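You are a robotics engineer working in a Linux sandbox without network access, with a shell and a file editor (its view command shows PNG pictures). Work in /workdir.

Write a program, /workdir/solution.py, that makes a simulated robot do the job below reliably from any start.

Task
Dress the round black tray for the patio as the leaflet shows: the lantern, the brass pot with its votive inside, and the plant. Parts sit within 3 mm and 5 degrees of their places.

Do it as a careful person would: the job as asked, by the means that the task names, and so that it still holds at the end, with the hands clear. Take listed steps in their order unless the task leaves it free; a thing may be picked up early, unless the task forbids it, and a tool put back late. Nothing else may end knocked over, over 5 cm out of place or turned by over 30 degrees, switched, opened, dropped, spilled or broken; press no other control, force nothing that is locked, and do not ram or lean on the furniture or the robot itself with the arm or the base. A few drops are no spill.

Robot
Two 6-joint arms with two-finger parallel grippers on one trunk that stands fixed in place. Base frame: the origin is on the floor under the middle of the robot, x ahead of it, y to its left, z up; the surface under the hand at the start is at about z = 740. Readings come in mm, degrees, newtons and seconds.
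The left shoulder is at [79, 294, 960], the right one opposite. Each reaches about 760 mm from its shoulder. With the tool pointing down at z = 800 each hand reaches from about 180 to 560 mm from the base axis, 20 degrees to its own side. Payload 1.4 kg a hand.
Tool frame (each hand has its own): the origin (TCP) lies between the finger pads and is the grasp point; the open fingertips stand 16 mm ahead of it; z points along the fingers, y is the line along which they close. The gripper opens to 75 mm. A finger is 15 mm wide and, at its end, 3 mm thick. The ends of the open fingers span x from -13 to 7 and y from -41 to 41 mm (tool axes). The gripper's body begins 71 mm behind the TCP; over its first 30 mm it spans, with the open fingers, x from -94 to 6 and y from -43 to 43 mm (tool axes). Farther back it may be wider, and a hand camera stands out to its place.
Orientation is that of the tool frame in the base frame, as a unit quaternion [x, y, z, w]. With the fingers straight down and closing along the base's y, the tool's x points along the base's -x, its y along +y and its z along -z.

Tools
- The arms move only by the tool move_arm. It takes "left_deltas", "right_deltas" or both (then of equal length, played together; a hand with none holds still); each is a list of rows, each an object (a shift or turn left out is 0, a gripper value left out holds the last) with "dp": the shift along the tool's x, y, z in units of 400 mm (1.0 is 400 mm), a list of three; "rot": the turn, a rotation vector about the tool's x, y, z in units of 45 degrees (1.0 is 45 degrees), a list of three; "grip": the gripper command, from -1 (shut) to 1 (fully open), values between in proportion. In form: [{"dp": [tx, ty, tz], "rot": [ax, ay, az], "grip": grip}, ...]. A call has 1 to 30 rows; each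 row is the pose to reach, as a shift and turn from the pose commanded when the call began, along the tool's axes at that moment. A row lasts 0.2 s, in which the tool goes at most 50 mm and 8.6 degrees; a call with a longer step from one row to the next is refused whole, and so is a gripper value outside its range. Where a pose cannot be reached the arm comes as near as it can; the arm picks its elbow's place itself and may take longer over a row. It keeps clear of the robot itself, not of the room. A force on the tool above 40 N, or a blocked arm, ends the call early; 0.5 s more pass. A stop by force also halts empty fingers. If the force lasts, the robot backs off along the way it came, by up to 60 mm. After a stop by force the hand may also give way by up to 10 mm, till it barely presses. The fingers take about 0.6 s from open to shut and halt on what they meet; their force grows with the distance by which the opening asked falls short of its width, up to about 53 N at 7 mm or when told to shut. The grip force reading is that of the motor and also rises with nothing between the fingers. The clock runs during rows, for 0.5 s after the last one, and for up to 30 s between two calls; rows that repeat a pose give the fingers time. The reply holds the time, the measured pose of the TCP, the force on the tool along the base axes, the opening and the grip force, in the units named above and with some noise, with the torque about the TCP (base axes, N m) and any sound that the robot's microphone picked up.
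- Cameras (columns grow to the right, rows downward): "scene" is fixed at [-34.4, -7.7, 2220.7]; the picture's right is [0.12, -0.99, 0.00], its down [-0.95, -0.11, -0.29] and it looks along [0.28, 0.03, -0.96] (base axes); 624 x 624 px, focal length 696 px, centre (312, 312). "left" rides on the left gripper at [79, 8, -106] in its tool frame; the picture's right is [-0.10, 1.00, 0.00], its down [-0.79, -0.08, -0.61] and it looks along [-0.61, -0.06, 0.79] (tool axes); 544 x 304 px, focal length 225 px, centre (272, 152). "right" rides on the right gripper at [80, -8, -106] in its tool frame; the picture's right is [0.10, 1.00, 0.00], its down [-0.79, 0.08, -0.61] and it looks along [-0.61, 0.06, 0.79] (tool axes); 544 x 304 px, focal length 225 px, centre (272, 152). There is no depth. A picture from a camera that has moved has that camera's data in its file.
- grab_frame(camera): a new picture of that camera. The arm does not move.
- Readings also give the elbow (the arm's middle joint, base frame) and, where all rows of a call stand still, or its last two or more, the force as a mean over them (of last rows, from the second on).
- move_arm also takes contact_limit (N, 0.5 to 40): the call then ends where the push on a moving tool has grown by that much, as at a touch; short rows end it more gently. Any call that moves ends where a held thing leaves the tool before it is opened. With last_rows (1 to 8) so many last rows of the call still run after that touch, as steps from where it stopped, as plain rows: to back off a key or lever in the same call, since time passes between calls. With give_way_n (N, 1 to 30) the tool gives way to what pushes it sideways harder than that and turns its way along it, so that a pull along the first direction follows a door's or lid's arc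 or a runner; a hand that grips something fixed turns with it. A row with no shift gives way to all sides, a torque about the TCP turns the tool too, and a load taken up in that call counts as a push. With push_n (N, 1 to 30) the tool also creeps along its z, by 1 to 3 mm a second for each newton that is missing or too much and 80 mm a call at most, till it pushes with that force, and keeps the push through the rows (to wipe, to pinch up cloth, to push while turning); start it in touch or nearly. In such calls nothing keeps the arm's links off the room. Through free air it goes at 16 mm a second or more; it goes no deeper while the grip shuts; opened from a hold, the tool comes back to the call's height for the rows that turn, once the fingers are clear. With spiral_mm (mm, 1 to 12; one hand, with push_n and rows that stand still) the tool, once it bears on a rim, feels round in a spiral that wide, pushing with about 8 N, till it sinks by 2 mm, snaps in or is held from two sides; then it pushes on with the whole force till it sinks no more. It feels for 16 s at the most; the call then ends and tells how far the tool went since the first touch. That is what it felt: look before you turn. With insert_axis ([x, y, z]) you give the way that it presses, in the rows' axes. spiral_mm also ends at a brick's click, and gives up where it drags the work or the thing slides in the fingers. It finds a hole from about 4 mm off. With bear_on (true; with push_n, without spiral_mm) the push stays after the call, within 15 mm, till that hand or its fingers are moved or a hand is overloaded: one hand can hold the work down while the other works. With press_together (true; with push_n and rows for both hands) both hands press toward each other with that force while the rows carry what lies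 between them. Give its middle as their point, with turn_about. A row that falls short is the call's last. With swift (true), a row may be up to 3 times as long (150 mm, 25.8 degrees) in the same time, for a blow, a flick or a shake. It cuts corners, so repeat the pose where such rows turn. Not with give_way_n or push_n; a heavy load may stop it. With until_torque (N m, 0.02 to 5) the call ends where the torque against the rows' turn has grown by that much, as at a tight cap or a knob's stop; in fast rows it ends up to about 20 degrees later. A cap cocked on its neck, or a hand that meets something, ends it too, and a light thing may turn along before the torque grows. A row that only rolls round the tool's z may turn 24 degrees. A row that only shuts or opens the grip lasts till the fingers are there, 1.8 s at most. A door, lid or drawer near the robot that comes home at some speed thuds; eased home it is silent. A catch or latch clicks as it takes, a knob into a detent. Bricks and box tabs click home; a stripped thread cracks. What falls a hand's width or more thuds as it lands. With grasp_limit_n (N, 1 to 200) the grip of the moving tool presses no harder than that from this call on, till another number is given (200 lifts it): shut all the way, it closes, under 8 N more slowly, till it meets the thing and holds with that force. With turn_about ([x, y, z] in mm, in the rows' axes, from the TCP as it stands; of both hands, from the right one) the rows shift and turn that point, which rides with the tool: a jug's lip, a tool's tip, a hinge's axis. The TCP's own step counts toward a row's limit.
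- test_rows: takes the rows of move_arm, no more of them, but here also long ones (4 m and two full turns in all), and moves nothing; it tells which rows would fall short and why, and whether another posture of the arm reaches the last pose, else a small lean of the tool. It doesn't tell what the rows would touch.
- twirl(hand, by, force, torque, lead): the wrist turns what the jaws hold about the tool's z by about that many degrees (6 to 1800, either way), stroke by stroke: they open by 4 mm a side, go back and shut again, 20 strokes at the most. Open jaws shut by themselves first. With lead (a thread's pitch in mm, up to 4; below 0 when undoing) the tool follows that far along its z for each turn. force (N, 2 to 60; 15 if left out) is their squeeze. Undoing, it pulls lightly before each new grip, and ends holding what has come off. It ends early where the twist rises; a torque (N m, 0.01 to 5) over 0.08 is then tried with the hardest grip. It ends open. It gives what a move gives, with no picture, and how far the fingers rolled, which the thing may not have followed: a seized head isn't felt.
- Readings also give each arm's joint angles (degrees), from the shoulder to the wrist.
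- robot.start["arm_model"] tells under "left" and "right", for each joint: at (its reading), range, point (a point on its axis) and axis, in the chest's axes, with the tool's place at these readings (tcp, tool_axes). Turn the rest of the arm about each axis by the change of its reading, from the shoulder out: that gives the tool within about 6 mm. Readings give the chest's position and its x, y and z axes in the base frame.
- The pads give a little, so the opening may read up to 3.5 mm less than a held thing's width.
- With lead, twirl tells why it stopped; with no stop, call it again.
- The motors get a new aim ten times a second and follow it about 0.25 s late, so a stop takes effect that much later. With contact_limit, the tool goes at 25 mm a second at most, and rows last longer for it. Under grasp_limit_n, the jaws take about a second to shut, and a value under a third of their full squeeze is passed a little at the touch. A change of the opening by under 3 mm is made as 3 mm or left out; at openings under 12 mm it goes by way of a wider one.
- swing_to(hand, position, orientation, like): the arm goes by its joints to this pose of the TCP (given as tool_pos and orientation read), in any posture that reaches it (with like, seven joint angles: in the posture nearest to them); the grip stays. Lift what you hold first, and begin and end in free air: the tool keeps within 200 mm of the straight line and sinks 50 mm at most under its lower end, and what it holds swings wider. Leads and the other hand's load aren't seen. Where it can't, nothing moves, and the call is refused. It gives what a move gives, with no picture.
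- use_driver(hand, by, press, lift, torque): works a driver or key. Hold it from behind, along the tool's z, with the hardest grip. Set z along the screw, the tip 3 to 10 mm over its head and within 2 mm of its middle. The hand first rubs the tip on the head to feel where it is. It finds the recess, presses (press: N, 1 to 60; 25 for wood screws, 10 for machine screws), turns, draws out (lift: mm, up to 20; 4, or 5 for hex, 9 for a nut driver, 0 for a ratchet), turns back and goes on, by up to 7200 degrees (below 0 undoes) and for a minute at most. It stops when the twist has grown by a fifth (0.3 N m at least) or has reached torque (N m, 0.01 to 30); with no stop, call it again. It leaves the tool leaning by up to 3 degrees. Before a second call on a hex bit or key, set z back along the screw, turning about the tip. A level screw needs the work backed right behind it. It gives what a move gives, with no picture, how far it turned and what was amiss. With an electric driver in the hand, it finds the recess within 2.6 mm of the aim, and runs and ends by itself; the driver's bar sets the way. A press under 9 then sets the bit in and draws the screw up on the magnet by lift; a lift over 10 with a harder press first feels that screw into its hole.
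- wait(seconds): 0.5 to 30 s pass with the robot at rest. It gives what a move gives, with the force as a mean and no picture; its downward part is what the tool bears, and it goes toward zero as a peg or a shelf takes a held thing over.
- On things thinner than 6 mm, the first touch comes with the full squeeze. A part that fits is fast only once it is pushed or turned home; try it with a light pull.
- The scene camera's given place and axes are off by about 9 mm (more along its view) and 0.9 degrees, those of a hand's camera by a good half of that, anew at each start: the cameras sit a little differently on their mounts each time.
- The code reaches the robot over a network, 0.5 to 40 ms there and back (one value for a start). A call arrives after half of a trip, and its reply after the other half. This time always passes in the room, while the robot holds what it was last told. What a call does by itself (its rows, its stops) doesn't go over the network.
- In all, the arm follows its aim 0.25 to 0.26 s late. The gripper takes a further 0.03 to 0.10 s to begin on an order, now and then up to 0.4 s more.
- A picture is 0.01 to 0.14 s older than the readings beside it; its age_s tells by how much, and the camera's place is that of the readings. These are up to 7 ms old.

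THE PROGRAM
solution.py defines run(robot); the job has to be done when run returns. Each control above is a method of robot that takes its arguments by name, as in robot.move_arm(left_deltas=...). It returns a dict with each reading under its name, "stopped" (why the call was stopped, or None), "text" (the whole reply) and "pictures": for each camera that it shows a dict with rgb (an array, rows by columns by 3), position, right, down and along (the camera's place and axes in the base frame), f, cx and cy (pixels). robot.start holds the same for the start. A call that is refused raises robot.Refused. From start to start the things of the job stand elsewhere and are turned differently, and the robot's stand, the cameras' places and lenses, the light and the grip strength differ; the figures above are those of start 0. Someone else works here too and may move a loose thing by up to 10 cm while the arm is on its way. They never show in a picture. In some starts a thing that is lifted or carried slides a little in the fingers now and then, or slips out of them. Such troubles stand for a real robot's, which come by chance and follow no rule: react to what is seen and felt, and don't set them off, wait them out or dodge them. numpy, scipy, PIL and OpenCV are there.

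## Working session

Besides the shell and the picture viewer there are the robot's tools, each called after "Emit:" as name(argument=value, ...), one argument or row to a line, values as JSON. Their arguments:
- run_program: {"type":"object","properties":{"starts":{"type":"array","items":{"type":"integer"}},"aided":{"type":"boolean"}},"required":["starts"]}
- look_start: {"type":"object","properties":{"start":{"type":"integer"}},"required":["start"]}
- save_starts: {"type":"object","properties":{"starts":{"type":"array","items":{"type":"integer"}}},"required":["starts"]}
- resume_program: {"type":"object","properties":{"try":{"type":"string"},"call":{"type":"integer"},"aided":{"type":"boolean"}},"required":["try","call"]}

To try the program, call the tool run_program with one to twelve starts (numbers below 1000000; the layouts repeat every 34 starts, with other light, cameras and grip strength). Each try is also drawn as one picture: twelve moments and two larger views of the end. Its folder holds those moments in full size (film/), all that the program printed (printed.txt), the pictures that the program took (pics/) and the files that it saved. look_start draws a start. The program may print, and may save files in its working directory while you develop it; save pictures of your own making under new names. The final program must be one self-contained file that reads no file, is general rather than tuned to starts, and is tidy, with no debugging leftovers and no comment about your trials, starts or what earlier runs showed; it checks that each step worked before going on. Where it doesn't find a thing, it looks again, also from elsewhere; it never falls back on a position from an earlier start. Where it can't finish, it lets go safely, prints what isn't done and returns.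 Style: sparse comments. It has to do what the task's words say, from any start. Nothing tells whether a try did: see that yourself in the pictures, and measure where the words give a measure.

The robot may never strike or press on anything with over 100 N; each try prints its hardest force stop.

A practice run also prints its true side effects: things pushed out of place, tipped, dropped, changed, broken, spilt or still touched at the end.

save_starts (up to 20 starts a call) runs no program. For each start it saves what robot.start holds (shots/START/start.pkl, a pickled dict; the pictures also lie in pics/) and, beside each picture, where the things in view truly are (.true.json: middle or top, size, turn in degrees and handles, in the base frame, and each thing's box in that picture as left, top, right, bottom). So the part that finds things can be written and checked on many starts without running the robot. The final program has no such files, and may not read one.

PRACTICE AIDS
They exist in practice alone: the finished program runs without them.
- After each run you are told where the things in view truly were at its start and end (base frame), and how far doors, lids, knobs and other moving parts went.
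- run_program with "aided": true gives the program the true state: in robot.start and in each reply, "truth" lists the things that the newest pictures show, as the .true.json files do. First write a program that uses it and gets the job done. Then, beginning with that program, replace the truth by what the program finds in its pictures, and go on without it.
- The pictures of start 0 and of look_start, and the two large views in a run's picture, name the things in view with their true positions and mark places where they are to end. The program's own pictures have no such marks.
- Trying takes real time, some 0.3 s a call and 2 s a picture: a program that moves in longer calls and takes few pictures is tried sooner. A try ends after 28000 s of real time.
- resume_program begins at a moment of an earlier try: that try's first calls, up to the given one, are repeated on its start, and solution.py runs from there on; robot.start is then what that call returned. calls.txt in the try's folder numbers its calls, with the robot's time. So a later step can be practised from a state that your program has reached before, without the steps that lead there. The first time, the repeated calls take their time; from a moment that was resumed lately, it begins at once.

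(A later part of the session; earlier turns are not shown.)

```bash
cd /workdir && cat src/e_scene.py src/f_plan.py src/g_job.py
```

```text
# ---------------------------------------------------------------- the scene

LEAVES = 101.
SPRIG_PROBES = np.array(
    [(r, z, 0) for r, z in ((0, 72), (0, 86), (0, 101), (0, 116), (0, 130), (12, 85), (-12, 85), (13, 102), (-13, 102), (11, 119), (-11, 119))]
    + [(0, z, 1) for z in (4, 12, 20, 28, 36, 44, 52)]
    + [(r, z, 2) for r, z in ((28, 85), (-28, 85), (28, 115), (-28, 115), (0, 145), (14, 141), (-14, 141))]
    + [(r, z, 3) for r, z in ((0, -6), (9, 15), (-9, 15), (9, 35), (-9, 35), (12, 54), (-12, 54))], float)
SLAB = Shape([(-160, 0), (160, 0), (160, 75), (-160, 75)], depth=1040), shift(z=822)
TRUNK = Shape([(-130, 0), (130, 0), (130, 450), (-130, 450)], depth=340), shift(z=890)


class Scene:
    """All that is known about the arms and the things, and the ways to learn more by looking."""

    def __init__(self, robot):
        self.robot, self.belief = robot, Belief()
        self.left, self.right = self.arms = [Arm(self, name) for name in ('left', 'right')]
        self.parts = {name: Thing(self.belief, name) for name in SHAPES if name not in ('hand', 'sprig')}
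        self.sprigs = [Thing(self.belief, 'sprig') for _ in HOLES]
        self.tray, self.planter = self.parts['tray'], self.parts['planter']
        self.wood = {}

    def known(self):
        return [thing for thing in [*self.parts.values(), *self.sprigs] if thing.T is not None]

    def other(self, arm):
        return self.right if arm is self.left else self.left

    def look(self, arm, *first):
        """Takes a picture and refines all estimates by it."""
        picture = self.robot.grab_frame(camera=arm.name)['pictures'][arm.name]
        axes = Rotation.from_matrix(np.transpose([picture[k] for k in ('right', 'down', 'along')])).as_matrix()
        arm.moved(joints_for(arm.shoulder, pose(axes, picture['position']) @ inverse(arm.mount)))
        view = View(picture['rgb'], arm)
        dbg_view(self, view, 'before')
        if arm.hand_looks < 4 and arm.width > OPEN - 1 and not arm.held:
            self.see_hand(view)
        view.mask_hand()
        eye = arm.camera()[:3, 3]
        rest = sorted(self.known(), key=lambda thing: norm(thing.spot() - eye) / thing.shape.radius ** .5)
        for thing in [*first, *(thing for thing in rest if thing not in first)]:
            self.track(view, thing)
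        view.camera, view.q, view.lash = arm.camera(), arm.q, arm.lash
        dbg_view(self, view, 'after')
        return view

    def absorb(self, fit, relative, blur):
        H = np.linalg.solve(np.eye(6) + fit.H * blur ** 2, fit.H)

        def measure():
            T, J = relative()
            return gap(fit.T, T) + fit.rest, J

        self.belief.fuse(measure, H)

    def see_hand(self, view):
        arm = view.arm

        def relative():
            lens, J = arm.lens(), np.zeros((6, len(self.belief.P)))
            J[:, arm.index[LENS]] = -both(lens).T @ lever(-lens[:3, 3])
            return inverse(lens), J

        T, J = relative()
        fit = view.fit(SHAPES['hand'], T, J @ self.belief.P @ J.T)
        dbg('hand', arm.name, fit and (fit.count, round(fit.match, 2)))
        if fit and fit.match > .6:
            self.absorb(fit, relative, sigmas(.25, .25))
            arm.hand_looks += 1

    def relative(self, arm, thing):
        """A thing's pose as an arm's camera sees it, and how that depends on the estimates."""
        camera = arm.camera()
        return inverse(camera) @ thing.pose(), both(camera).T @ (thing.jacobian() - arm.jacobian(thing.spot(), True))

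    def in_front(self, arm, thing):
        back = inverse(arm.camera())
        solids = [(other.shape, other.pose()) for other in self.known() if other is not thing] + [SLAB]
        return [(shape, back @ T) for shape, T in solids]

    def track(self, view, thing):
        """Refines the estimates by one thing's outline. A thing that has moved a little is followed."""
        arm = view.arm
        T, J = self.relative(arm, thing)
        if norm(T[:3, 3]) > 700 or not len(view.visible(thing.shape, T, ())):
            return None
        S, others = J @ self.belief.P @ J.T, self.in_front(arm, thing)
        fit = view.fit(thing.shape, T, S, others)
        if fit and fit.count >= 30 and fit.match < .6 and thing.name not in ('leaflet', 'sprig'):
            room = both(arm.camera()).T
            slip = ((4, 4, 4), (4, 4, 4)) if thing.holder else ((5, 5, .3), (.3, .3, 4))
            again = view.fit(thing.shape, T, S + room * sigmas(*slip) ** 2 @ room.T, others)
            if again and again.match > max(.55, fit.match + .2) and again.count > .7 * fit.count:
                dbg('moved', thing.name, fit.match, again.match, gap(again.T, fit.T) / sigmas(1, 1))
                thing.loosen(*slip)
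                fit = again
        view.fits[thing] = fit
        if fit and fit.match > .45:
            self.absorb(fit, lambda: self.relative(arm, thing), sigmas((.2, .2, .4), .35))
            thing.missed = 0
        elif fit and fit.count >= 30:
            thing.missed += 1
        return fit

    def revisit(self, views, thing):
        """Tracks a newly found thing in earlier pictures."""
        for view in views:
            arm = view.arm
            now = arm.q, arm.lash
            arm.moved(view.q)
            arm.lash = view.lash
            self.track(view, thing)
            view.camera = arm.camera()
            arm.moved(now[0])
            arm.lash = now[1]

    def colours(self, view):
        if not hasattr(view, 'masks'):
            view.masks = view.colours(self.wood.get(view.arm, np.array([150, 107, 68.])))
        return view.masks

    def learn_wood(self, views):
        """The table's colour in an arm's camera, taken from around the tray."""
        found = []
        for view in views:
            ring = carry(inverse(view.camera), self.tray.spot() + circle(185, 0, np.arange(0, 6.28, .02)))
            found.extend(sample(view.rgb, pixels(ring))[view.shows(ring)])
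            vars(view).pop('masks', None)
        found = np.array(found, float)
        self.wood[views[0].arm] = np.median(found[found[:, 0] > 1.4 * found[:, 2]], axis=0)

    def candidates(self, views, shape, xs, ys, z=TABLE, yaws=None, blur=1.5, count=4):
        """The likeliest poses of a shape standing on a grid of places, best first."""
        x, y = grid(xs, ys)
        spots = np.c_[x, y, z + 0 * x]
        painted, seen = np.zeros((2, len(shape.paint) or 1, len(x)))
        for view, (k, (r, height, colour)) in itertools.product(views, enumerate(shape.paint)):
            ring = circle(r, height, np.arange(8) * np.pi / 4)
            points = carry(inverse(view.camera), spots[:, None] + ring)
            seen[k] += view.shows(points).mean(1)
            painted[k] += (sample(self.colours(view)[colour], pixels(points), cv2.INTER_NEAREST) * (points[..., Z] > 25)).mean(1)
        paint = (painted / (seen + .15)).prod(0) ** (1 / len(painted)) if shape.paint else 1 + 0 * x
        chosen = np.argsort(-paint)[:min((paint > .25).sum(), 6000)]
        scores = np.zeros((len(chosen), 1 if yaws is None else len(yaws)))
        for k in range(scores.shape[1] * bool(len(chosen))):
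            total, weight = 0, .4
            for view in views:
                sight = view.camera[:3, 3] - spots[chosen]
                facing = np.arctan2(sight[:, Y], sight[:, X]) if yaws is None else yaws[k]
                edges = shape.sketch(yaws is None)
                poses = inverse(view.camera) @ shift(*spots[chosen].T) @ spin(Z, facing)
                score, shown = view.score(edges, poses, blur)
                near = np.clip(400 / norm(sight, axis=1), 0, 1) ** 2
                total, weight = total + near * (score * shown).mean(1), weight + near * shown.mean(1)
            scores[:, k] = total / weight * paint[chosen]
        found = []
        for i in np.argsort(-scores.max(1)) if len(chosen) else ():
            if all(norm(spots[chosen[i]] - T[:3, 3]) > 20 for T in found):
                found.append(shift(*spots[chosen[i]]) @ spin(Z, 0 if yaws is None else yaws[scores[i].argmax()]))
                dbg('  cand', spots[chosen[i]], round(scores[i].max(), 2), round(paint[chosen[i]], 2), level=2)
                if len(found) == count:
                    break
        return found

    def turn_planter(self, views, T):
        """The planter's pose, turned so that its holes lie on those in the pictures."""
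        poses = T @ spin(Z, np.arange(0, 90, 3) * RAD)
        dots = np.vstack([hole + circle(r, 0, np.arange(8) * np.pi / 4) for hole in HOLES for r in (3, 6)])
        total = 0
        for view in views:
            points = carry(inverse(view.camera) @ poses, dots)
            light = view.lab[..., 0]
            rough = abs(cv2.GaussianBlur(light, (0, 0), .6) - cv2.GaussianBlur(light, (0, 0), 2.5))
            clear = ~SHAPES['planter'].hides(carry(poses, dots).reshape(-1, 3) - T[:3, 3], view.camera[:3, 3] - T[:3, 3], 6., 3.)
            total = total + (np.minimum(sample(rough, pixels(points)), 8) * view.shows(points) * clear.reshape(len(poses), -1)).sum(1)
        return poses[np.argmax(total)]

    def find(self, thing, views, z=TABLE):
        """Searches pictures for a thing wherever it may stand. True if it was found."""
        xs, ys, yaws, blur, doubt = np.arange(130, 860, 4.), np.arange(-660, 720, 4.), None, 1.5, 5
        if thing is self.tray:
            xs, ys, blur, doubt = np.arange(200, 640, 8.), np.arange(-260, 340, 8.), 4, 20
        elif thing.name == 'leaflet':
            x, y, _ = self.tray.spot()
            xs, ys, yaws, blur = x + np.arange(150, 350, 5.), y + np.arange(-140, 140, 7.), np.arange(-12, 13, 2) * RAD, 2
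        elif thing.name == 'block':
            yaws, blur = np.arange(0, 90, 9) * RAD, 2
        thing.T, thing.holder, best = None, None, (.5, None)
        for T in self.candidates(views, thing.shape, xs, ys, z, yaws, blur):
            if any(other.holder is None and other.name not in ('tray', 'leaflet', 'sprig') and other.spot()[Z] < z + 3
                   and norm(other.spot() - T[:3, 3]) < other.shape.radius + thing.shape.radius - 30 for other in self.known()):
                continue
            if thing is self.planter:
                T = self.turn_planter(views, T)
            good, count = 0, 12
            for view in views:
                back = inverse(view.camera)
                S = both(back) * sigmas((doubt, doubt, doubt / 2), (doubt / 8, doubt / 8, 3)) ** 2 @ both(back).T
                others = [(other.shape, back @ other.pose()) for other in self.known()] + [(SLAB[0], back @ SLAB[1])]
                fit = norm((back @ T)[:3, 3]) < 700 and view.fit(thing.shape, back @ T, S, others)
                if fit:
                    good, count = good + fit.match * fit.count, count + fit.count
            dbg('  try', thing.name, T[:3, 3], round(good / count, 2), count, level=2)
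            if good / count > best[0] + .1 * (best[1] is not None):
                best = good / count, T
        if best[1] is not None:
            thing.put(best[1], sigmas((doubt, doubt, .15), (.1, .1, 5)))
            self.revisit(sorted(views, key=lambda view: norm(view.camera[:3, 3] - thing.spot())), thing)
        dbg('find', thing.name, thing.T is not None and thing.spot(), round(best[0], 2))
        return thing.T is not None

    def greenery(self, view):
        """How green each pixel is, and the height of what may hide a sprig there."""
        rgb = cv2.GaussianBlur(np.float32(view.rgb), (0, 0), .8) * np.float32([.62, .44, .28] / self.wood[view.arm])
        red, green, blue = cv2.split(rgb)
        excess = (green - np.maximum(red, blue)) / (green + red + .03)
        cover = np.where(view.free > 0, 0, 2000).astype(np.float32)
        back = inverse(view.camera)
        solids = [(thing.shape, thing.pose()) for thing in self.known() if thing.name not in ('tray', 'sprig', 'leaflet')]
        for shape, T in solids + [SLAB]:
            points = carry(T, shape.skin)
            seen = carry(back, points)
            seen = seen[seen[:, Z] > 15]
            if len(seen) > 2:
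                inside = cv2.fillConvexPoly(np.zeros_like(view.free), cv2.convexHull(np.int32(pixels(seen))), 1)
                cover = np.maximum(cover, np.float32(inside * points[:, Z].max()))
                if shape is self.planter.shape:
                    excess -= .08 * inside
        return np.clip((excess - .005) / .09, 0, 1) * view.free, cover

    @staticmethod
    def sprig_score(maps, middles, axes):
        """How well sprigs fit the pictures, given the middle of their leaves and the way their tops point."""
        total, weight = np.zeros((2, 4, len(middles)))
        for view, (green, cover) in maps:
            eye = view.camera[:3, 3]
            across = unit(np.cross(axes, eye - middles))
            points = middles[:, None] + SPRIG_PROBES[:, :1] * across[:, None] + (SPRIG_PROBES[:, 1:2] - LEAVES) * axes[:, None]
            seen = carry(inverse(view.camera), points)
            uv = pixels(seen)
            value = sample(green, uv)
            counts = view.shows(seen) & ((value > .5) | (sample(cover, uv, cv2.INTER_NEAREST) < points[..., Z]))
            near = np.clip(400 / norm(eye - middles, axis=1), 0, 1.3) ** 2
            for k in range(4):
                group = SPRIG_PROBES[:, 2] == k
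                total[k] += near * (value * counts)[:, group].mean(1)
                weight[k] += near * counts[:, group].mean(1)
        leaves, stem, by_leaves, by_stem = total / (weight + .12)
        low = np.minimum(middles[:, Z] - 21 - 12 * abs(axes[:, Z]), middles[:, Z] - LEAVES * axes[:, Z] - 3) - TABLE
        return leaves * (.6 + .6 * stem - .35 * by_stem - .3 * by_leaves) - .015 * np.maximum(-low, 0) - .003 * np.clip(low, 0, 20)

    def find_sprigs(self, views, sprigs):
        """Searches pictures for these sprigs; those that do not show become unknown."""
        maps = [(view, self.greenery(view)) for view in views]
        random = np.random.default_rng(0)
        spots = np.column_stack(grid(np.arange(130, 870, 7.), np.arange(-700, 330, 7.), TABLE + np.array([22, 40, 62, 106])))
        heading, rise = grid(np.arange(0, 360, 8) * RAD, np.array([0, 18, -18, 38]) * RAD)
        ways = np.vstack([circle(np.cos(rise), np.sin(rise), heading), [0, 0, 1]])

        def erase(sprig):
            for view, (green, cover) in maps:
                seen = carry(inverse(view.camera) @ sprig.pose(), sprig.shape.skin * [1.1, 1.1, 1])
                for part in (seen[sprig.shape.skin[:, Z] > 60], seen[sprig.shape.skin[:, Z] < 65]):
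                    if part[:, Z].min() > 15:
                        hull = cv2.convexHull(np.int32(pixels(part)))
                        cv2.fillConvexPoly(green, hull, 0)
                        cv2.fillConvexPoly(cover, hull, 2000)

        for sprig in self.sprigs:
            if sprig in sprigs:
                sprig.T = sprig.holder = None
            elif sprig.T is not None:
                erase(sprig)
        for sprig in sprigs:
            total, weight = 0, .3
            for view, (green, cover) in maps:
                seen = carry(inverse(view.camera), spots)
                value = sample(cv2.blur(green, (7, 7)), pixels(seen))
                counts = view.shows(seen) & ((value > .4) | (sample(cover, pixels(seen), cv2.INTER_NEAREST) < spots[:, Z]))
                total, weight = total + value * counts, weight + counts
            likely = total / weight - .001 * (spots[:, Z] - TABLE)
            middles = spots[np.argsort(-likely)[:400]][random.permutation(400)[:110]]
            middles, axes = np.repeat(middles, len(ways), 0), np.tile(ways, (len(middles), 1))
            for mm, share, keep in ((5, .12, 25), (3, .07, 10), (2, .04, 4), (1, .02, 1)):
                best = np.argsort(-self.sprig_score(maps, middles, axes))[:keep].repeat(1500 // keep)
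                middles = middles[best] + random.normal(size=(len(best), 3)) * mm
                axes = unit(axes[best] + random.normal(size=(len(best), 3)) * share)
            scores = self.sprig_score(maps, middles, axes)
            k = scores.argmax()
            dbg('sprig', middles[k] - 32 * axes[k], axes[k], scores[k])
            if scores[k] < .5:
                return
            sprig.put(along(axes[k], middles[k] - LEAVES * axes[k]), sigmas(4, 3))
            self.revisit(views, sprig)
            erase(sprig)


# ---------------------------------------------------------------- planning

FINGER_CUTS = ((16, -4.5, 6, 2.5), (9, -10, 7.5, 3), (1, -17, 8, 3.8), (-8, -23, 9, 5), (-17, -29, 9.5, 6.3),
               (-28, -36, 10.5, 10), (-40, -48, 11.5, 14), (-52, -68, 12.5, 18), (-62, -94, 14, 18))
FINGER_DOTS = np.array([(x, y, z) for z, back, front, thick in FINGER_CUTS
                        for x in np.linspace(back, front, int((front - back) / 22) + 2) for y in (0, thick)])
BODY_BALLS = np.array([(x, y, -76, 15) for x in (-76, -44, -8) for y in (-30, 0, 30)]
                      + [(-44, 0, z, 33) for z in (-100, -130, -160, -185)] + [(-80, 0, -100, 16)]
                      + [(x, 0, -118, 10) for x in (5, 25, 45, 62)] + [(85, 0, -115, 26)], float)
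POST = Shape([(0, 0), (52, 0), (52, 110), (0, 110)])
PARKED = np.array([72, -5, 95, 80, 0, 0]) * RAD


class Planner(Scene):
    """Collision-free moves and places to look from."""

    def balls(self, arm, q, opening):
        """Centres and radii of balls that cover the hand, what it holds and the arm's links."""
        T, points, axes = arm.links(q)
        finger = FINGER_DOTS + [0, opening / 2, 0]
        local = np.vstack([BODY_BALLS[:, :3], finger, finger * [1, -1, 1]])
        links = [points[..., k, :] * (1 - f) + points[..., k + 1, :] * f
                 for k, steps in ((1, (.45, .7)), (2, (0, .2, .4, .6, .8)), (3, (0,))) for f in steps]
        links.append(points[..., 4, :] + 55 * axes[..., 4, :])
        radii = np.r_[np.full(len(links) - 1, 46.), 38, BODY_BALLS[:, 3], np.zeros(2 * len(finger))]
        return np.concatenate([np.stack(links, -2), carry(T, local)], -2), radii, T

    def clearance(self, arm, q, opening=None, ignore=(), load=None, floor=TABLE):
        """The least distance to anything, for each row of joint readings. load: a shape and its pose in the hand."""
        centres, radii, T = self.balls(arm, q, arm.width if opening is None else opening)
        big = radii >= 15
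        if load is None and arm.held:
            load = arm.held.shape, arm.held.T
        if load:
            skin = carry(T @ load[1], load[0].skin)
            centres, radii = np.concatenate([centres, skin], -2), np.r_[radii, np.zeros(skin.shape[-2])]
            big = np.r_[big, np.arange(skin.shape[-2]) % 9 == 0]
        room = (centres[..., Z] - radii).min(-1) - floor
        solids = [(thing.shape, thing.pose()) for thing in self.known() if thing.holder is not arm and thing not in ignore]
        for shape, there in solids + [SLAB, TRUNK]:
            room = np.minimum(room, (shape.distance(carry(inverse(there), centres)) - radii).min(-1))
        post = POST.distance(centres[..., 8:, :] - arm.shoulder + [0, 0, 70]) - radii[8:]
        own = norm(centres[..., 8:, :][..., big[8:], None, :] - centres[..., None, :4, :], axis=-1) - radii[8:][big[8:], None] - 38
        theirs, sizes, _ = self.balls(self.other(arm), self.other(arm).q, OPEN)
        keep = (sizes >= 15) | (np.arange(len(sizes)) % 6 == 0)
        few = big | (np.arange(len(radii)) % 6 == 0)
        apart = norm(centres[..., few, None, :] - theirs[keep], axis=-1) - radii[few, None] - sizes[keep] - 20
        return np.min([room, post.min(-1), own.min((-1, -2)), apart.min((-1, -2))], 0)

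    @staticmethod
    def leg(arm, a, b):
        """Joint readings from a to b: straight and without tipping the hand, if the arm can."""
        ends = arm.links(np.array([a, b]))[0]
        f = np.linspace(0, 1, int(max(norm(ends[1, :3, 3] - ends[0, :3, 3]) / 14, abs(b - a).max() / (4 * RAD))) + 3)[:, None]
        plain = a + f * (b - a)
        R = arm.links(plain)[0][:, :3, :3]
        up = (R @ unit(ends[0, 2, :3] * (1 - f) + ends[1, 2, :3] * f)[..., None])[..., 0]
        level = arm.solve(pose(turn(np.cross(up, [0, 0, 1])) @ R, ends[0, :3, 3] * (1 - f) + ends[1, :3, 3] * f))
        level[[0, -1]] = a, b
        smooth = within(level[1:-1], -RAD).all() and abs(np.diff(level, axis=0)).max() < 12 * RAD
        return level if smooth else plain

    @staticmethod
    def raised(arm, q, height):
        """Readings that put the tool this much higher, as straight above as the arm can."""
        T = arm.links(q)[0]
        inward = unit((arm.shoulder - T[:3, 3]) * [1, 1, 0])
        for back in (0, 15, 40):
            higher = arm.solve(shift(*inward * back + [0, 0, height]) @ T)
            if within(higher):
                return higher
        return np.clip(q - [0, height / 450, 0, 0, 0, 0], LOW, HIGH)

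    def route(self, arm, goal, opening=None, margin=14.):
        """The shortest low way to these readings that keeps clear, as a list of legs."""
        ends = np.array([arm.q, goal])
        spots = arm.links(ends)[0][:, :3, 3]
        floor = TABLE + 14
        at_ends = self.clearance(arm, ends, opening, floor=floor)
        checked = {}

        def free(a, b):
            key = a.tobytes() + b.tobytes()
            if key not in checked:
                leg = self.leg(arm, a, b)
                T = arm.links(leg)[0]
                needed = margin
                for k in (0, 1):
                    away = np.maximum(norm(T[:, :3, 3] - spots[k], axis=1), 100 * abs(leg - ends[k]).max(1))
                    aside = norm(T[:, :2, 3] - spots[k, :2], axis=1) + 60 * abs(leg - ends[k])[:, [0, 4, 5]].max(1)
                    needed = np.minimum(needed, at_ends[k] - 2 + .08 * away + .3 * aside)
                checked[key] = leg if (self.clearance(arm, leg, opening, floor=floor) >= needed).all() else None
            return checked[key]

        def attempt(stops):
            stops = [q for k, q in enumerate(stops) if k == 0 or abs(q - stops[k - 1]).max() > 1e-4]
            legs = []
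            for a, b in zip(stops, stops[1:]):
                legs.append(free(a, b))
                if legs[-1] is None:
                    return None
            return legs

        top = spots[:, Z].max()
        heights = [(0, 0)] + sorted({tuple(np.maximum(z - spots[:, Z], 0)) for z in np.r_[
            spots[:, Z].min() + np.arange(15, top - spots[:, Z].min(), 25), top + np.array([0, 15, 30, 50, 75, 105, 140, 190])]})
        stages = [[self.raised(arm, q, h) if h > 1 else q for q, h in zip(ends, pair)] for pair in heights]
        for a, b in stages:
            legs = attempt([arm.q, a, b, goal])
            if legs is not None:
                return legs
        random = np.random.default_rng(0)
        starts = [a for a, _ in stages if attempt([arm.q, a]) is not None]
        stops = [b for _, b in stages if attempt([b, goal]) is not None]
        for k in range(260):
            a, b = starts[random.integers(len(starts))], stops[random.integers(len(stops))]
            f = random.uniform()
            via = a + f * (b - a) + random.normal(size=6) * (6 + k / 8) * RAD
            if within(via) and (not arm.held or arm.links(via)[0][2, :3] @ arm.tool()[2, :3] > .9 - k / 600):
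                legs = attempt([arm.q, a, via, b, goal])
                if legs is not None:
                    return legs
        raise Trouble(f'no free way for the {arm.name} arm')

    def go(self, arm, goal, opening=None):
        """Moves to these readings, and sets the empty fingers on the way."""
        legs = self.route(arm, goal, None if opening is None else max(opening, arm.width))
        dbg('go', arm.name, len(legs), arm.links(goal)[0][:3, 3], goal / RAD, level=2)
        if legs:
            arm.travel(legs, 26. if arm.held else 42., opening)
        elif opening is not None:
            arm.grip(opening)

    def park(self, arm):
        goal = PARKED * [arm.side, 1, 1, 1, 1, 1]
        if abs(goal - arm.q).max() > 3 * RAD:
            self.go(arm, goal, None if arm.held else OPEN)

    @staticmethod
    def strain(q):
        """A cost for postures near the joints' limits or with the arm stretched out."""
        spare = np.minimum(q - LOW, HIGH - q)
        spare[..., 2] = np.minimum(spare[..., 2], q[..., 2] - 24 * RAD)
        return (np.maximum(1 - spare / (22 * RAD), 0) ** 2).sum(-1) + .15 * (q[..., 4:] ** 2).sum(-1)

    def view_from(self, arm, spot, distance, slant=15., bearing=None, row=62, lowest=0., through=()):
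        """Moves the camera to where a spot shows well above the fingers, at about this distance and slant."""
        home = np.arctan2(*(arm.shoulder - spot)[1::-1])
        d, tilt, around, roll = grid(distance * np.array([.85, 1, 1.2, 1.5]), np.arange(0, 80, 9) * RAD,
                                     np.arange(0, 360, 24) * RAD, np.array([0, -30, 30, -60, 60, -90, 90, -125, 125, 180]) * RAD)
        aimed = shift(*spot) @ spin(Z, home + around + np.pi) @ spin(Y, np.pi - tilt) @ shift(z=-d) @ spin(Z, roll + np.pi / 2)
        tools = aimed @ spin(X, np.arctan2(row - CENTRE[1], FOCAL)) @ inverse(arm.lens())
        q = arm.solve(tools)
        cost = abs(tilt / RAD - slant) / 14 + 3.5 * abs(np.log(d / distance)) + self.strain(q) + .4 * norm(q - arm.q, axis=1)
        if bearing is not None:
            cost += 3 * np.sin(tilt) * abs(wrap(home + around - bearing))
        order = [k for k in np.argsort(cost) if within(q[k], 2 * RAD) and tools[k, Z, 3] > lowest]
        for first in range(0, len(order), 60):
            batch = np.array(order[first:first + 60])
            for k in batch[self.clearance(arm, q[batch], OPEN) > 18]:
                eye = aimed[k, :3, 3]
                probes = spot + circle(18, 0, np.arange(4) * np.pi / 2)
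                solids = [(thing.shape, thing.pose()) for thing in self.known() if thing not in through] + [SLAB]
                if not any(shape.hides(carry(inverse(T), probes), (inverse(T) @ np.r_[eye, 1])[:3], 12., 1.).any() for shape, T in solids):
                    try:
                        return self.go(arm, q[k], None if arm.held else OPEN)
                    except Trouble:
                        continue
        raise Trouble(f'the {arm.name} camera finds no place to look from')


# ---------------------------------------------------------------- the job

class Job(Planner):

    def survey(self, arm, spots, distance=400):
        views = []
        for x, y, slant in spots:
            self.view_from(arm, np.array([x, y, TABLE]), distance, slant, row=75, lowest=990, through=self.known())
            views.append(self.look(arm))
        return views

    def calibrate(self, arm):
        """Looks at the tray from several sides."""
        views = []
        for x, y, pitch, side, roll in ((330, 130, 0, 0, 0), (300, 150, 16, 12, 50), (330, 170, 6, -18, -50), (290, 120, 30, 0, 0)):
            swing = np.arctan2((y - 300) * arm.side, x - 60)
            T = shift(x, y * arm.side + 45, 1030) @ spin(Z, swing) @ spin(Y, np.pi - pitch * RAD)
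            self.go(arm, arm.solve(T @ spin(X, side * arm.side * RAD) @ spin(Z, roll * arm.side * RAD)), OPEN)
            views.append(self.look(arm))
            if self.tray.T is None:
                self.find(self.tray, views[-1:])
        if self.tray.T is None:
            raise Trouble('the tray was not found')
        self.learn_wood(views)
        return views

    def explore(self):
        self.park(self.right)
        views = []
        for arm in self.arms:
            near = self.calibrate(arm)
            s = arm.side
            views += near[::3] + self.survey(arm, ((660, 150 * s, 30), (630, 380 * s + 40, 25), (440, 440 * s + 40, 5), (430, 240 * s + 40, 5), (270, 360 * s + 40, 0)))
            self.park(arm)
        for name in ('leaflet', 'planter', 'sleeve', 'pot', 'lantern base', 'lantern lid', 'pot lid', 'candle', 'votive', 'block'):
            self.find(self.parts[name], views)
        self.find_sprigs(views[len(views) // 2:], self.sprigs)
```

```bash
cd /workdir && cat build.py dev/hooks.py dev/harness.py dev/fake.py t14.py
```

```text
import glob,re,sys
def source(): return ''.join(open(f).read() for f in sorted(glob.glob('/workdir/src/*.py')))
def dev():
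    s=source();open('/workdir/dev/prog.py','w').write(s+'\n\n'+open('/workdir/dev/hooks.py').read())
if __name__=='__main__': dev()
# dev hooks: logging + overlays
import pickle as _pk, os as _os, sys as _sys, time as _time
np.set_printoptions(precision=2,suppress=True,linewidth=220)
class DBG: out=_sys.stdout; level=1; n=0; draw=True; dir='.'; call=0; keep=[]
def dbg(*a,level=1):
    if level<=DBG.level or DBG.out is not _sys.stdout: print(('' if level==1 else '    ')+f'[{DBG.call}]',*[round(float(x),2) if isinstance(x,(float,np.floating)) else x for x in a],file=DBG.out,flush=True)
def overlay(job,view,z=2):
    im=cv2.resize(view.rgb,None,fx=z,fy=z,interpolation=cv2.INTER_CUBIC);cam=view.camera
    for t in job.known():
        f=view.fits.get(t);T=inverse(cam)@t.pose()
        if f is None: continue
        col=(0,255,0) if f.match>.45 else (255,0,0)
        for p,d in zip(pixels(carry(T,f.edges[:,:3])),f.d): cv2.circle(im,tuple(((p+.5)*z*8-4).astype(int)),5,col if abs(d)<.9 else (255,0,255),-1,cv2.LINE_AA,3)
    return im
def dbg_view(job,view,when):
    if when=='before': DBG.n+=1;return
    dbg('look',DBG.n,view.arm.name,' '.join(f"{t.name}:{f.count}/{f.match:.2f}" for t,f in view.fits.items() if f))
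    if DBG.draw: cv2.imwrite(f'{DBG.dir}/v{DBG.n:03d}.jpg',overlay(job,view)[...,::-1],[1,90])
import sys,pickle,traceback,time,os,json
import numpy as np
class Proxy:
    def __init__(s,robot,DBG): s.r=robot;s.start=robot.start;s.Refused=robot.Refused;s.log=[('start',{},robot.start)];s.D=DBG
    def __getattr__(s,n):
        def f(**k):
            r=getattr(s.r,n)(**k);s.D.call+=1;s.log.append((n,k,r));return r
        return f
def snapshot(job,name):
    r=job.robot;job.robot=None;pickle.dump(job,open(name,'wb'));job.robot=r
def harness(robot,P,body):
    P.DBG.out=open('log.txt','w');r=Proxy(robot,P.DBG);t=time.process_time()
    try: body(r)
    except Exception:
        print(traceback.format_exc()[-600:]);P.dbg(traceback.format_exc())
    P.dbg('END cpu',time.process_time()-t,'calls',P.DBG.call)
    pickle.dump(r.log,open('log.pkl','wb'))
def report(P,job,truth):
    for t in job.known():
        c=(t.pose()@[0,0,t.shape.height/2,1])[:3] if t.name!='leaflet' else (t.pose()@[96,0,132,1])[:3]
        m=[x for x in truth if x['name'].endswith(t.name)]
        if m: x=min(m,key=lambda x:np.linalg.norm(c-x['centre']));P.dbg('REP',t.name,c,'err',c-x['centre'],'tilt',t.tilt()/P.RAD,x['tilt'])
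    P.dbg('unknown',[t.name for t in [*job.parts.values(),*job.sprigs] if t.T is None])
# kinematic stand-in for planning tests
import pickle,json,numpy as np
from prog import *
class Fake:
    class Refused(Exception): pass
    def __init__(s,i):
        s.start=pickle.load(open(f'/workdir/shots/{i}/start.pkl','rb'));s.calls=0;s.rows=0
        s.truth={(t['name'],tuple(t['centre'])):t for c in('scene','left','right') for t in json.load(open(f'/workdir/shots/{i}/pics/000_{c}.true.json'))['things']}.values()
def fake_job(i,cls=None):
    r=Fake(i);j=(cls or Job)(r)
    for a in j.arms:
        def play(path,opening=None,touching=False,hold=1,a=a):
            assert np.isfinite(path).all()
            a.q=path[-1];r.calls+=1+len(path)//29;r.rows+=len(path)
            if opening is not None: a.width=a.opening=opening
        def grip(o,n=200,a=a): a.width=a.opening=o;r.calls+=1
        a.play=play;a.grip=grip
    k=0
    for t in r.truth:
        n=[n for n in j.parts if t['name'].endswith(n)]
        c=np.array(t['centre'])
        if n and n[0]!='leaflet': j.parts[n[0]].put(shift(c[0],c[1],740)@spin(Z,t['yaw']*RAD),sigmas(1,1))
        elif n: j.parts['leaflet'].put(shift(c[0],c[1],740)@spin(Z,(t['yaw']+90)*RAD)@shift(-96.5),sigmas(1,1))
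        elif t['name']=='boxwood sprig':
            ax=circle(np.sin(t['tilt']*RAD),np.cos(t['tilt']*RAD),t['yaw']*RAD);j.sprigs[k].put(along(ax,c-69*ax),sigmas(1,1));k+=1
    if j.parts['leaflet'].T is None: j.parts['leaflet'].put(shift(*j.tray.spot()+[225,10,0]),sigmas(1,1))
    if j.parts['block'].T is None: j.parts['block'].put(shift(*j.tray.spot()+[60,-405,0]),sigmas(1,1))
    return j
import sys,time;sys.path.insert(0,'/workdir/dev')
import build;build.dev()
from fake import *
for i in (0,7,19,25):
    j=fake_job(i);t=time.time()
    j.look=lambda arm,*a:(i==0 and print(arm.name,arm.q/RAD,arm.camera()[:3,3],j.clearance(arm,arm.q)));j.find=lambda *a:0;j.learn_wood=j.find_sprigs=j.find
    j.explore();print(i,j.robot.calls,j.robot.rows,time.time()-t)
```

View /workdir/start0/pics/000_scene.png

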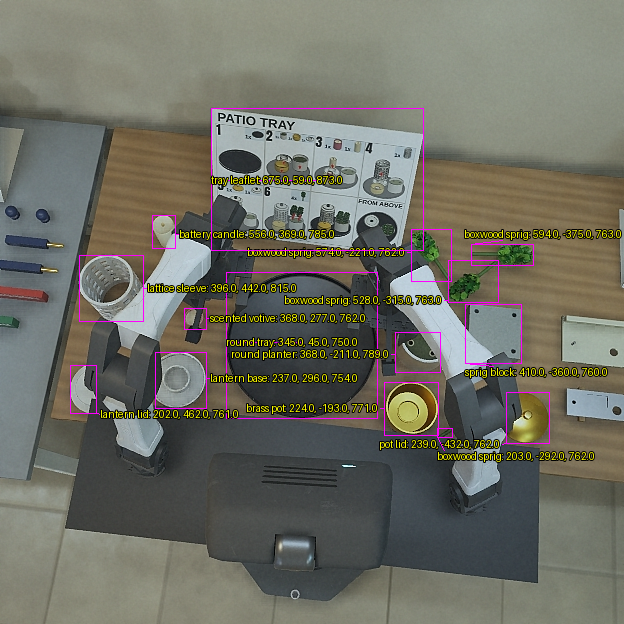

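```bash
cd /workdir && ls runs runs/006_start0 runs/006_start0/pics | head -80; cat shots/0/pics/000_scene.true.json | head -c 3500; cat dev/expl.py | head -60
```

```text
runs:
003_start2
004_start0
005_start0
006_start0
006_start7
007_start2
008_start2
009_start7

runs/006_start0:
calls.txt
film
film.png
log.pkl
pics
printed.txt
solution.py

runs/006_start0/pics:
000_left.json
000_left.png
000_right.json
000_right.png
000_scene.json
000_scene.png
005_left.json
005_left.png
008_left.json
008_left.png
010_left.json
010_left.png
012_left.json
012_left.png
015_left.json
015_left.png
017_left.json
017_left.png
019_left.json
019_left.png
022_left.json
022_left.png
024_left.json
024_left.png
027_left.json
027_left.png
029_left.json
029_left.png
031_left.json
031_left.png
034_left.json
034_left.png
036_left.json
036_left.png
040_left.json
040_left.png
044_left.json
044_left.png
046_left.json
046_left.png
049_left.json
049_left.png
051_left.json
051_left.png
055_left.json
055_left.png
057_left.json
057_left.png
060_left.json
060_left.png
062_left.json
062_left.png
065_left.json
065_left.png
067_left.json
067_left.png
071_left.json
071_left.png
076_right.json
076_right.png
{"time_s": 0.0, "things": [{"name": "round tray", "centre": [345.0, 45.0, 750.0], "size": [322.0, 322.0, 21.0], "yaw": -90.0, "tilt": 0, "foot_top_z": [740.0, 761.0], "box": [226, 272, 377, 418]}, {"name": "lantern base", "centre": [237.0, 296.0, 754.0], "size": [119.0, 119.0, 28.0], "yaw": -89.0, "tilt": 0, "foot_top_z": [740.0, 768.0], "box": [155, 352, 206, 408]}, {"name": "battery candle", "centre": [556.0, 369.0, 785.0], "size": [46.0, 46.0, 90.0], "yaw": -37.0, "tilt": 0, "foot_top_z": [740.0, 830.0], "box": [152, 215, 175, 248]}, {"name": "lattice sleeve", "centre": [396.0, 442.0, 815.0], "size": [108.0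, 108.0, 150.0], "yaw": -142.0, "tilt": 0, "foot_top_z": [740.0, 890.0], "box": [79, 255, 143, 321]}, {"name": "lantern lid", "centre": [202.0, 462.0, 761.0], "size": [110.0, 110.0, 43.0], "yaw": -90.0, "tilt": 0, "foot_top_z": [740.0, 783.0], "box": [70, 365, 96, 413]}, {"name": "brass pot", "centre": [224.0, -193.0, 771.0], "size": [106.0, 106.0, 62.0], "yaw": 2.0, "tilt": 0, "foot_top_z": [740.0, 802.0], "box": [384, 382, 438, 435]}, {"name": "scented votive", "centre": [368.0, 277.0, 762.0], "size": [40.0, 40.0, 44.0], "yaw": 28.0, "tilt": 0, "foot_top_z": [740.0, 784.0], "box": [184, 308, 206, 329]}, {"name": "pot lid", "centre": [239.0, -432.0, 762.0], "size": [105.0, 105.0, 45.0], "yaw": -163.0, "tilt": 0, "foot_top_z": [740.0, 785.0], "box": [506, 392, 549, 443]}, {"name": "round planter", "centre": [368.0, -211.0, 789.0], "size": [112.0, 112.0, 98.0], "yaw": -21.0, "tilt": 0, "foot_top_z": [740.0, 838.0], "box": [395, 332, 440, 372]}, {"name": "boxwood sprig", "centre": [594.0, -375.0, 763.0], "size": [45.0, 45.0, 138.0], "yaw": 6.0, "tilt": 90, "foot_top_z": [733.0, 792.0], "box": [471, 244, 533, 265]}, {"name": "boxwood sprig", "centre": [574.0, -221.0, 762.0], "size": [45.0, 45.0, 138.0], "yaw": 127.0, "tilt": 90, "foot_top_z": [740.0, 785.0], "box": [411, 229, 451, 281]}, {"name": "boxwood sprig", "centre": [203.0, -292.0, 762.0], "size": [45.0, 45.0, 138.0], "yaw": 39.0, "tilt": 90, "foot_top_z": [740.0, 785.0], "box": [437, 428, 452, 437]}, {"name": "boxwood sprig", "centre": [528.0, -315.0, 763.0], "size": [45.0, 45.0, 138.0], "yaw": -135.0, "tilt": 90, "foot_top_z": [737.0, 788.0], "box": [448, 260, 498, 302]}, {"name": "sprig block", "centre": [410.0, -360.0, 760.0], "size": [110.0, 110.0, 40.0], "yaw": -90.0, "tilt": 0, "foot_top_z": [740.0, 780.0], "box":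 [465, 304, 521, 363]}, {"name": "tray leaflet", "centre": [675.0, 59.0, 873.0], "size": [420.0, 193.0, 265.0], "yaw": -91.0, "tilt": 0, "foot_top_z": [740.0, 1005.0], "box": [211, 108, 423, 250]}]}from base import Bot
from kin import *
HP=np.array([[x,y,z] for x,z,w in[(7,16,41),(-13,16,41),(-50,-28,50),(7,-28,50),(-94,-71,55),(6,-71,55),(95,-100,25),(95,-120,25),(-90,-130,40),(-90,-200,40)] for y in(-w,0,w)])
class Ex(Bot):
    def __init__(s,robot):
        Bot.__init__(s,robot);s.things=robot.start['truth'];s.T={t['name']:t for t in s.things};s.f=open('log.txt','w')
        s.tray=np.array(s.T['round tray']['centre'])
    def pr(s,*a): print(*a,file=s.f,flush=True)
    def poses(s,h,P,grip=None,**k):
        while P:
            p0,R0=s.cmd[h]
            rows=[{'dp':(R0.T@(p-p0)/400).tolist(),'rot':(logr(R0.T@R)/RAD/45).tolist()} for p,R in P[:20]]
            if grip is not None: rows[0]['grip']=grip
            s.cmd[h]=P[:20][-1];P=P[20:]
            r=s.call('move_arm',**{h+'_deltas':rows},**k)
            if r['stopped']: s.pr('STOP',r['stopped'])
        return r
    def goq(s,h,q,grip=None,hold=2,**k):
        q0=ik(h,*s.cmd[h]);n=1
        while True:
            P=[fk(h,q0+(q-q0)*i/n) for i in range(n+1)]
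            if all(np.linalg.norm(a[0]-c[0])<40 and np.linalg.norm(logr(a[1].T@c[1]))<8*RAD for a,c in zip(P,P[1:])): break
            n+=1
        r=s.poses(h,P[1:]+[P[-1]]*hold,grip,**k)
        s.pr(h,q/RAD,(qread(r,h)-q)/RAD,np.sign(q-q0))
    def safe(s,h,q,m=28):
        p,R=fk(h,q);X=p+HP@R.T
        if X[:,2].min()<775 or ((X[:,0]<150)&(X[:,2]<960)&(X[:,2]>830)&(abs(X[:,1])<480)).any() or (X[:,0]-(X[:,2]-740)*.7).max()>s.tray[0]+195: return False
        for t in s.things:
            if 'leaflet' in t['name']: continue
            d=np.hypot(*(X[:,:2]-t['centre'][:2]).T)
            if ((d<max(t['size'][:2])/2+m+15)&(X[:,2]<t['foot_top_z'][1]+m)).any(): return False
        return True
    def via(s,h,q):
        q0=ik(h,*s.cmd[h])
        def clear(a,b): return all(s.safe(h,a+(b-a)*f,20) for f in np.linspace(0,1,15)[1:])
        if clear(q0,q): return s.goq(h,q) or True
        rng=np.random.default_rng(0)
        for _ in range(300):
            m=(q0+q)/2+rng.normal(size=6)*.3
            if okq(m) and clear(q0,m) and clear(m,q): s.goq(h,m);s.goq(h,q);return True
        return False
    def park(s,h): 
        q=np.array([-60*SIDE[h],0,100,70,0,0])*RAD
        s.via(h,q) or s.goq(h,q)
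    def view(s,h,x,pitch,dists,roll=0,up=17):
        for d in dists:
          for rl in (roll,roll+30,roll-30,roll+60,roll-60,roll+90,roll-90):
            yaw=np.degrees(np.arctan2(*(x-base(h))[1::-1]))
            R=ori(yaw,pitch,rl);c,C=camof(h,np.zeros(3),R)
            p=x-c-d*(C[:,2]*np.cos(up*RAD)-C[:,1]*np.sin(up*RAD))
            q=ik(h,p,R)
            if okq(q) and s.safe(h,q) and s.via(h,q):
                s.call('grab_frame',camera=h);return True
```

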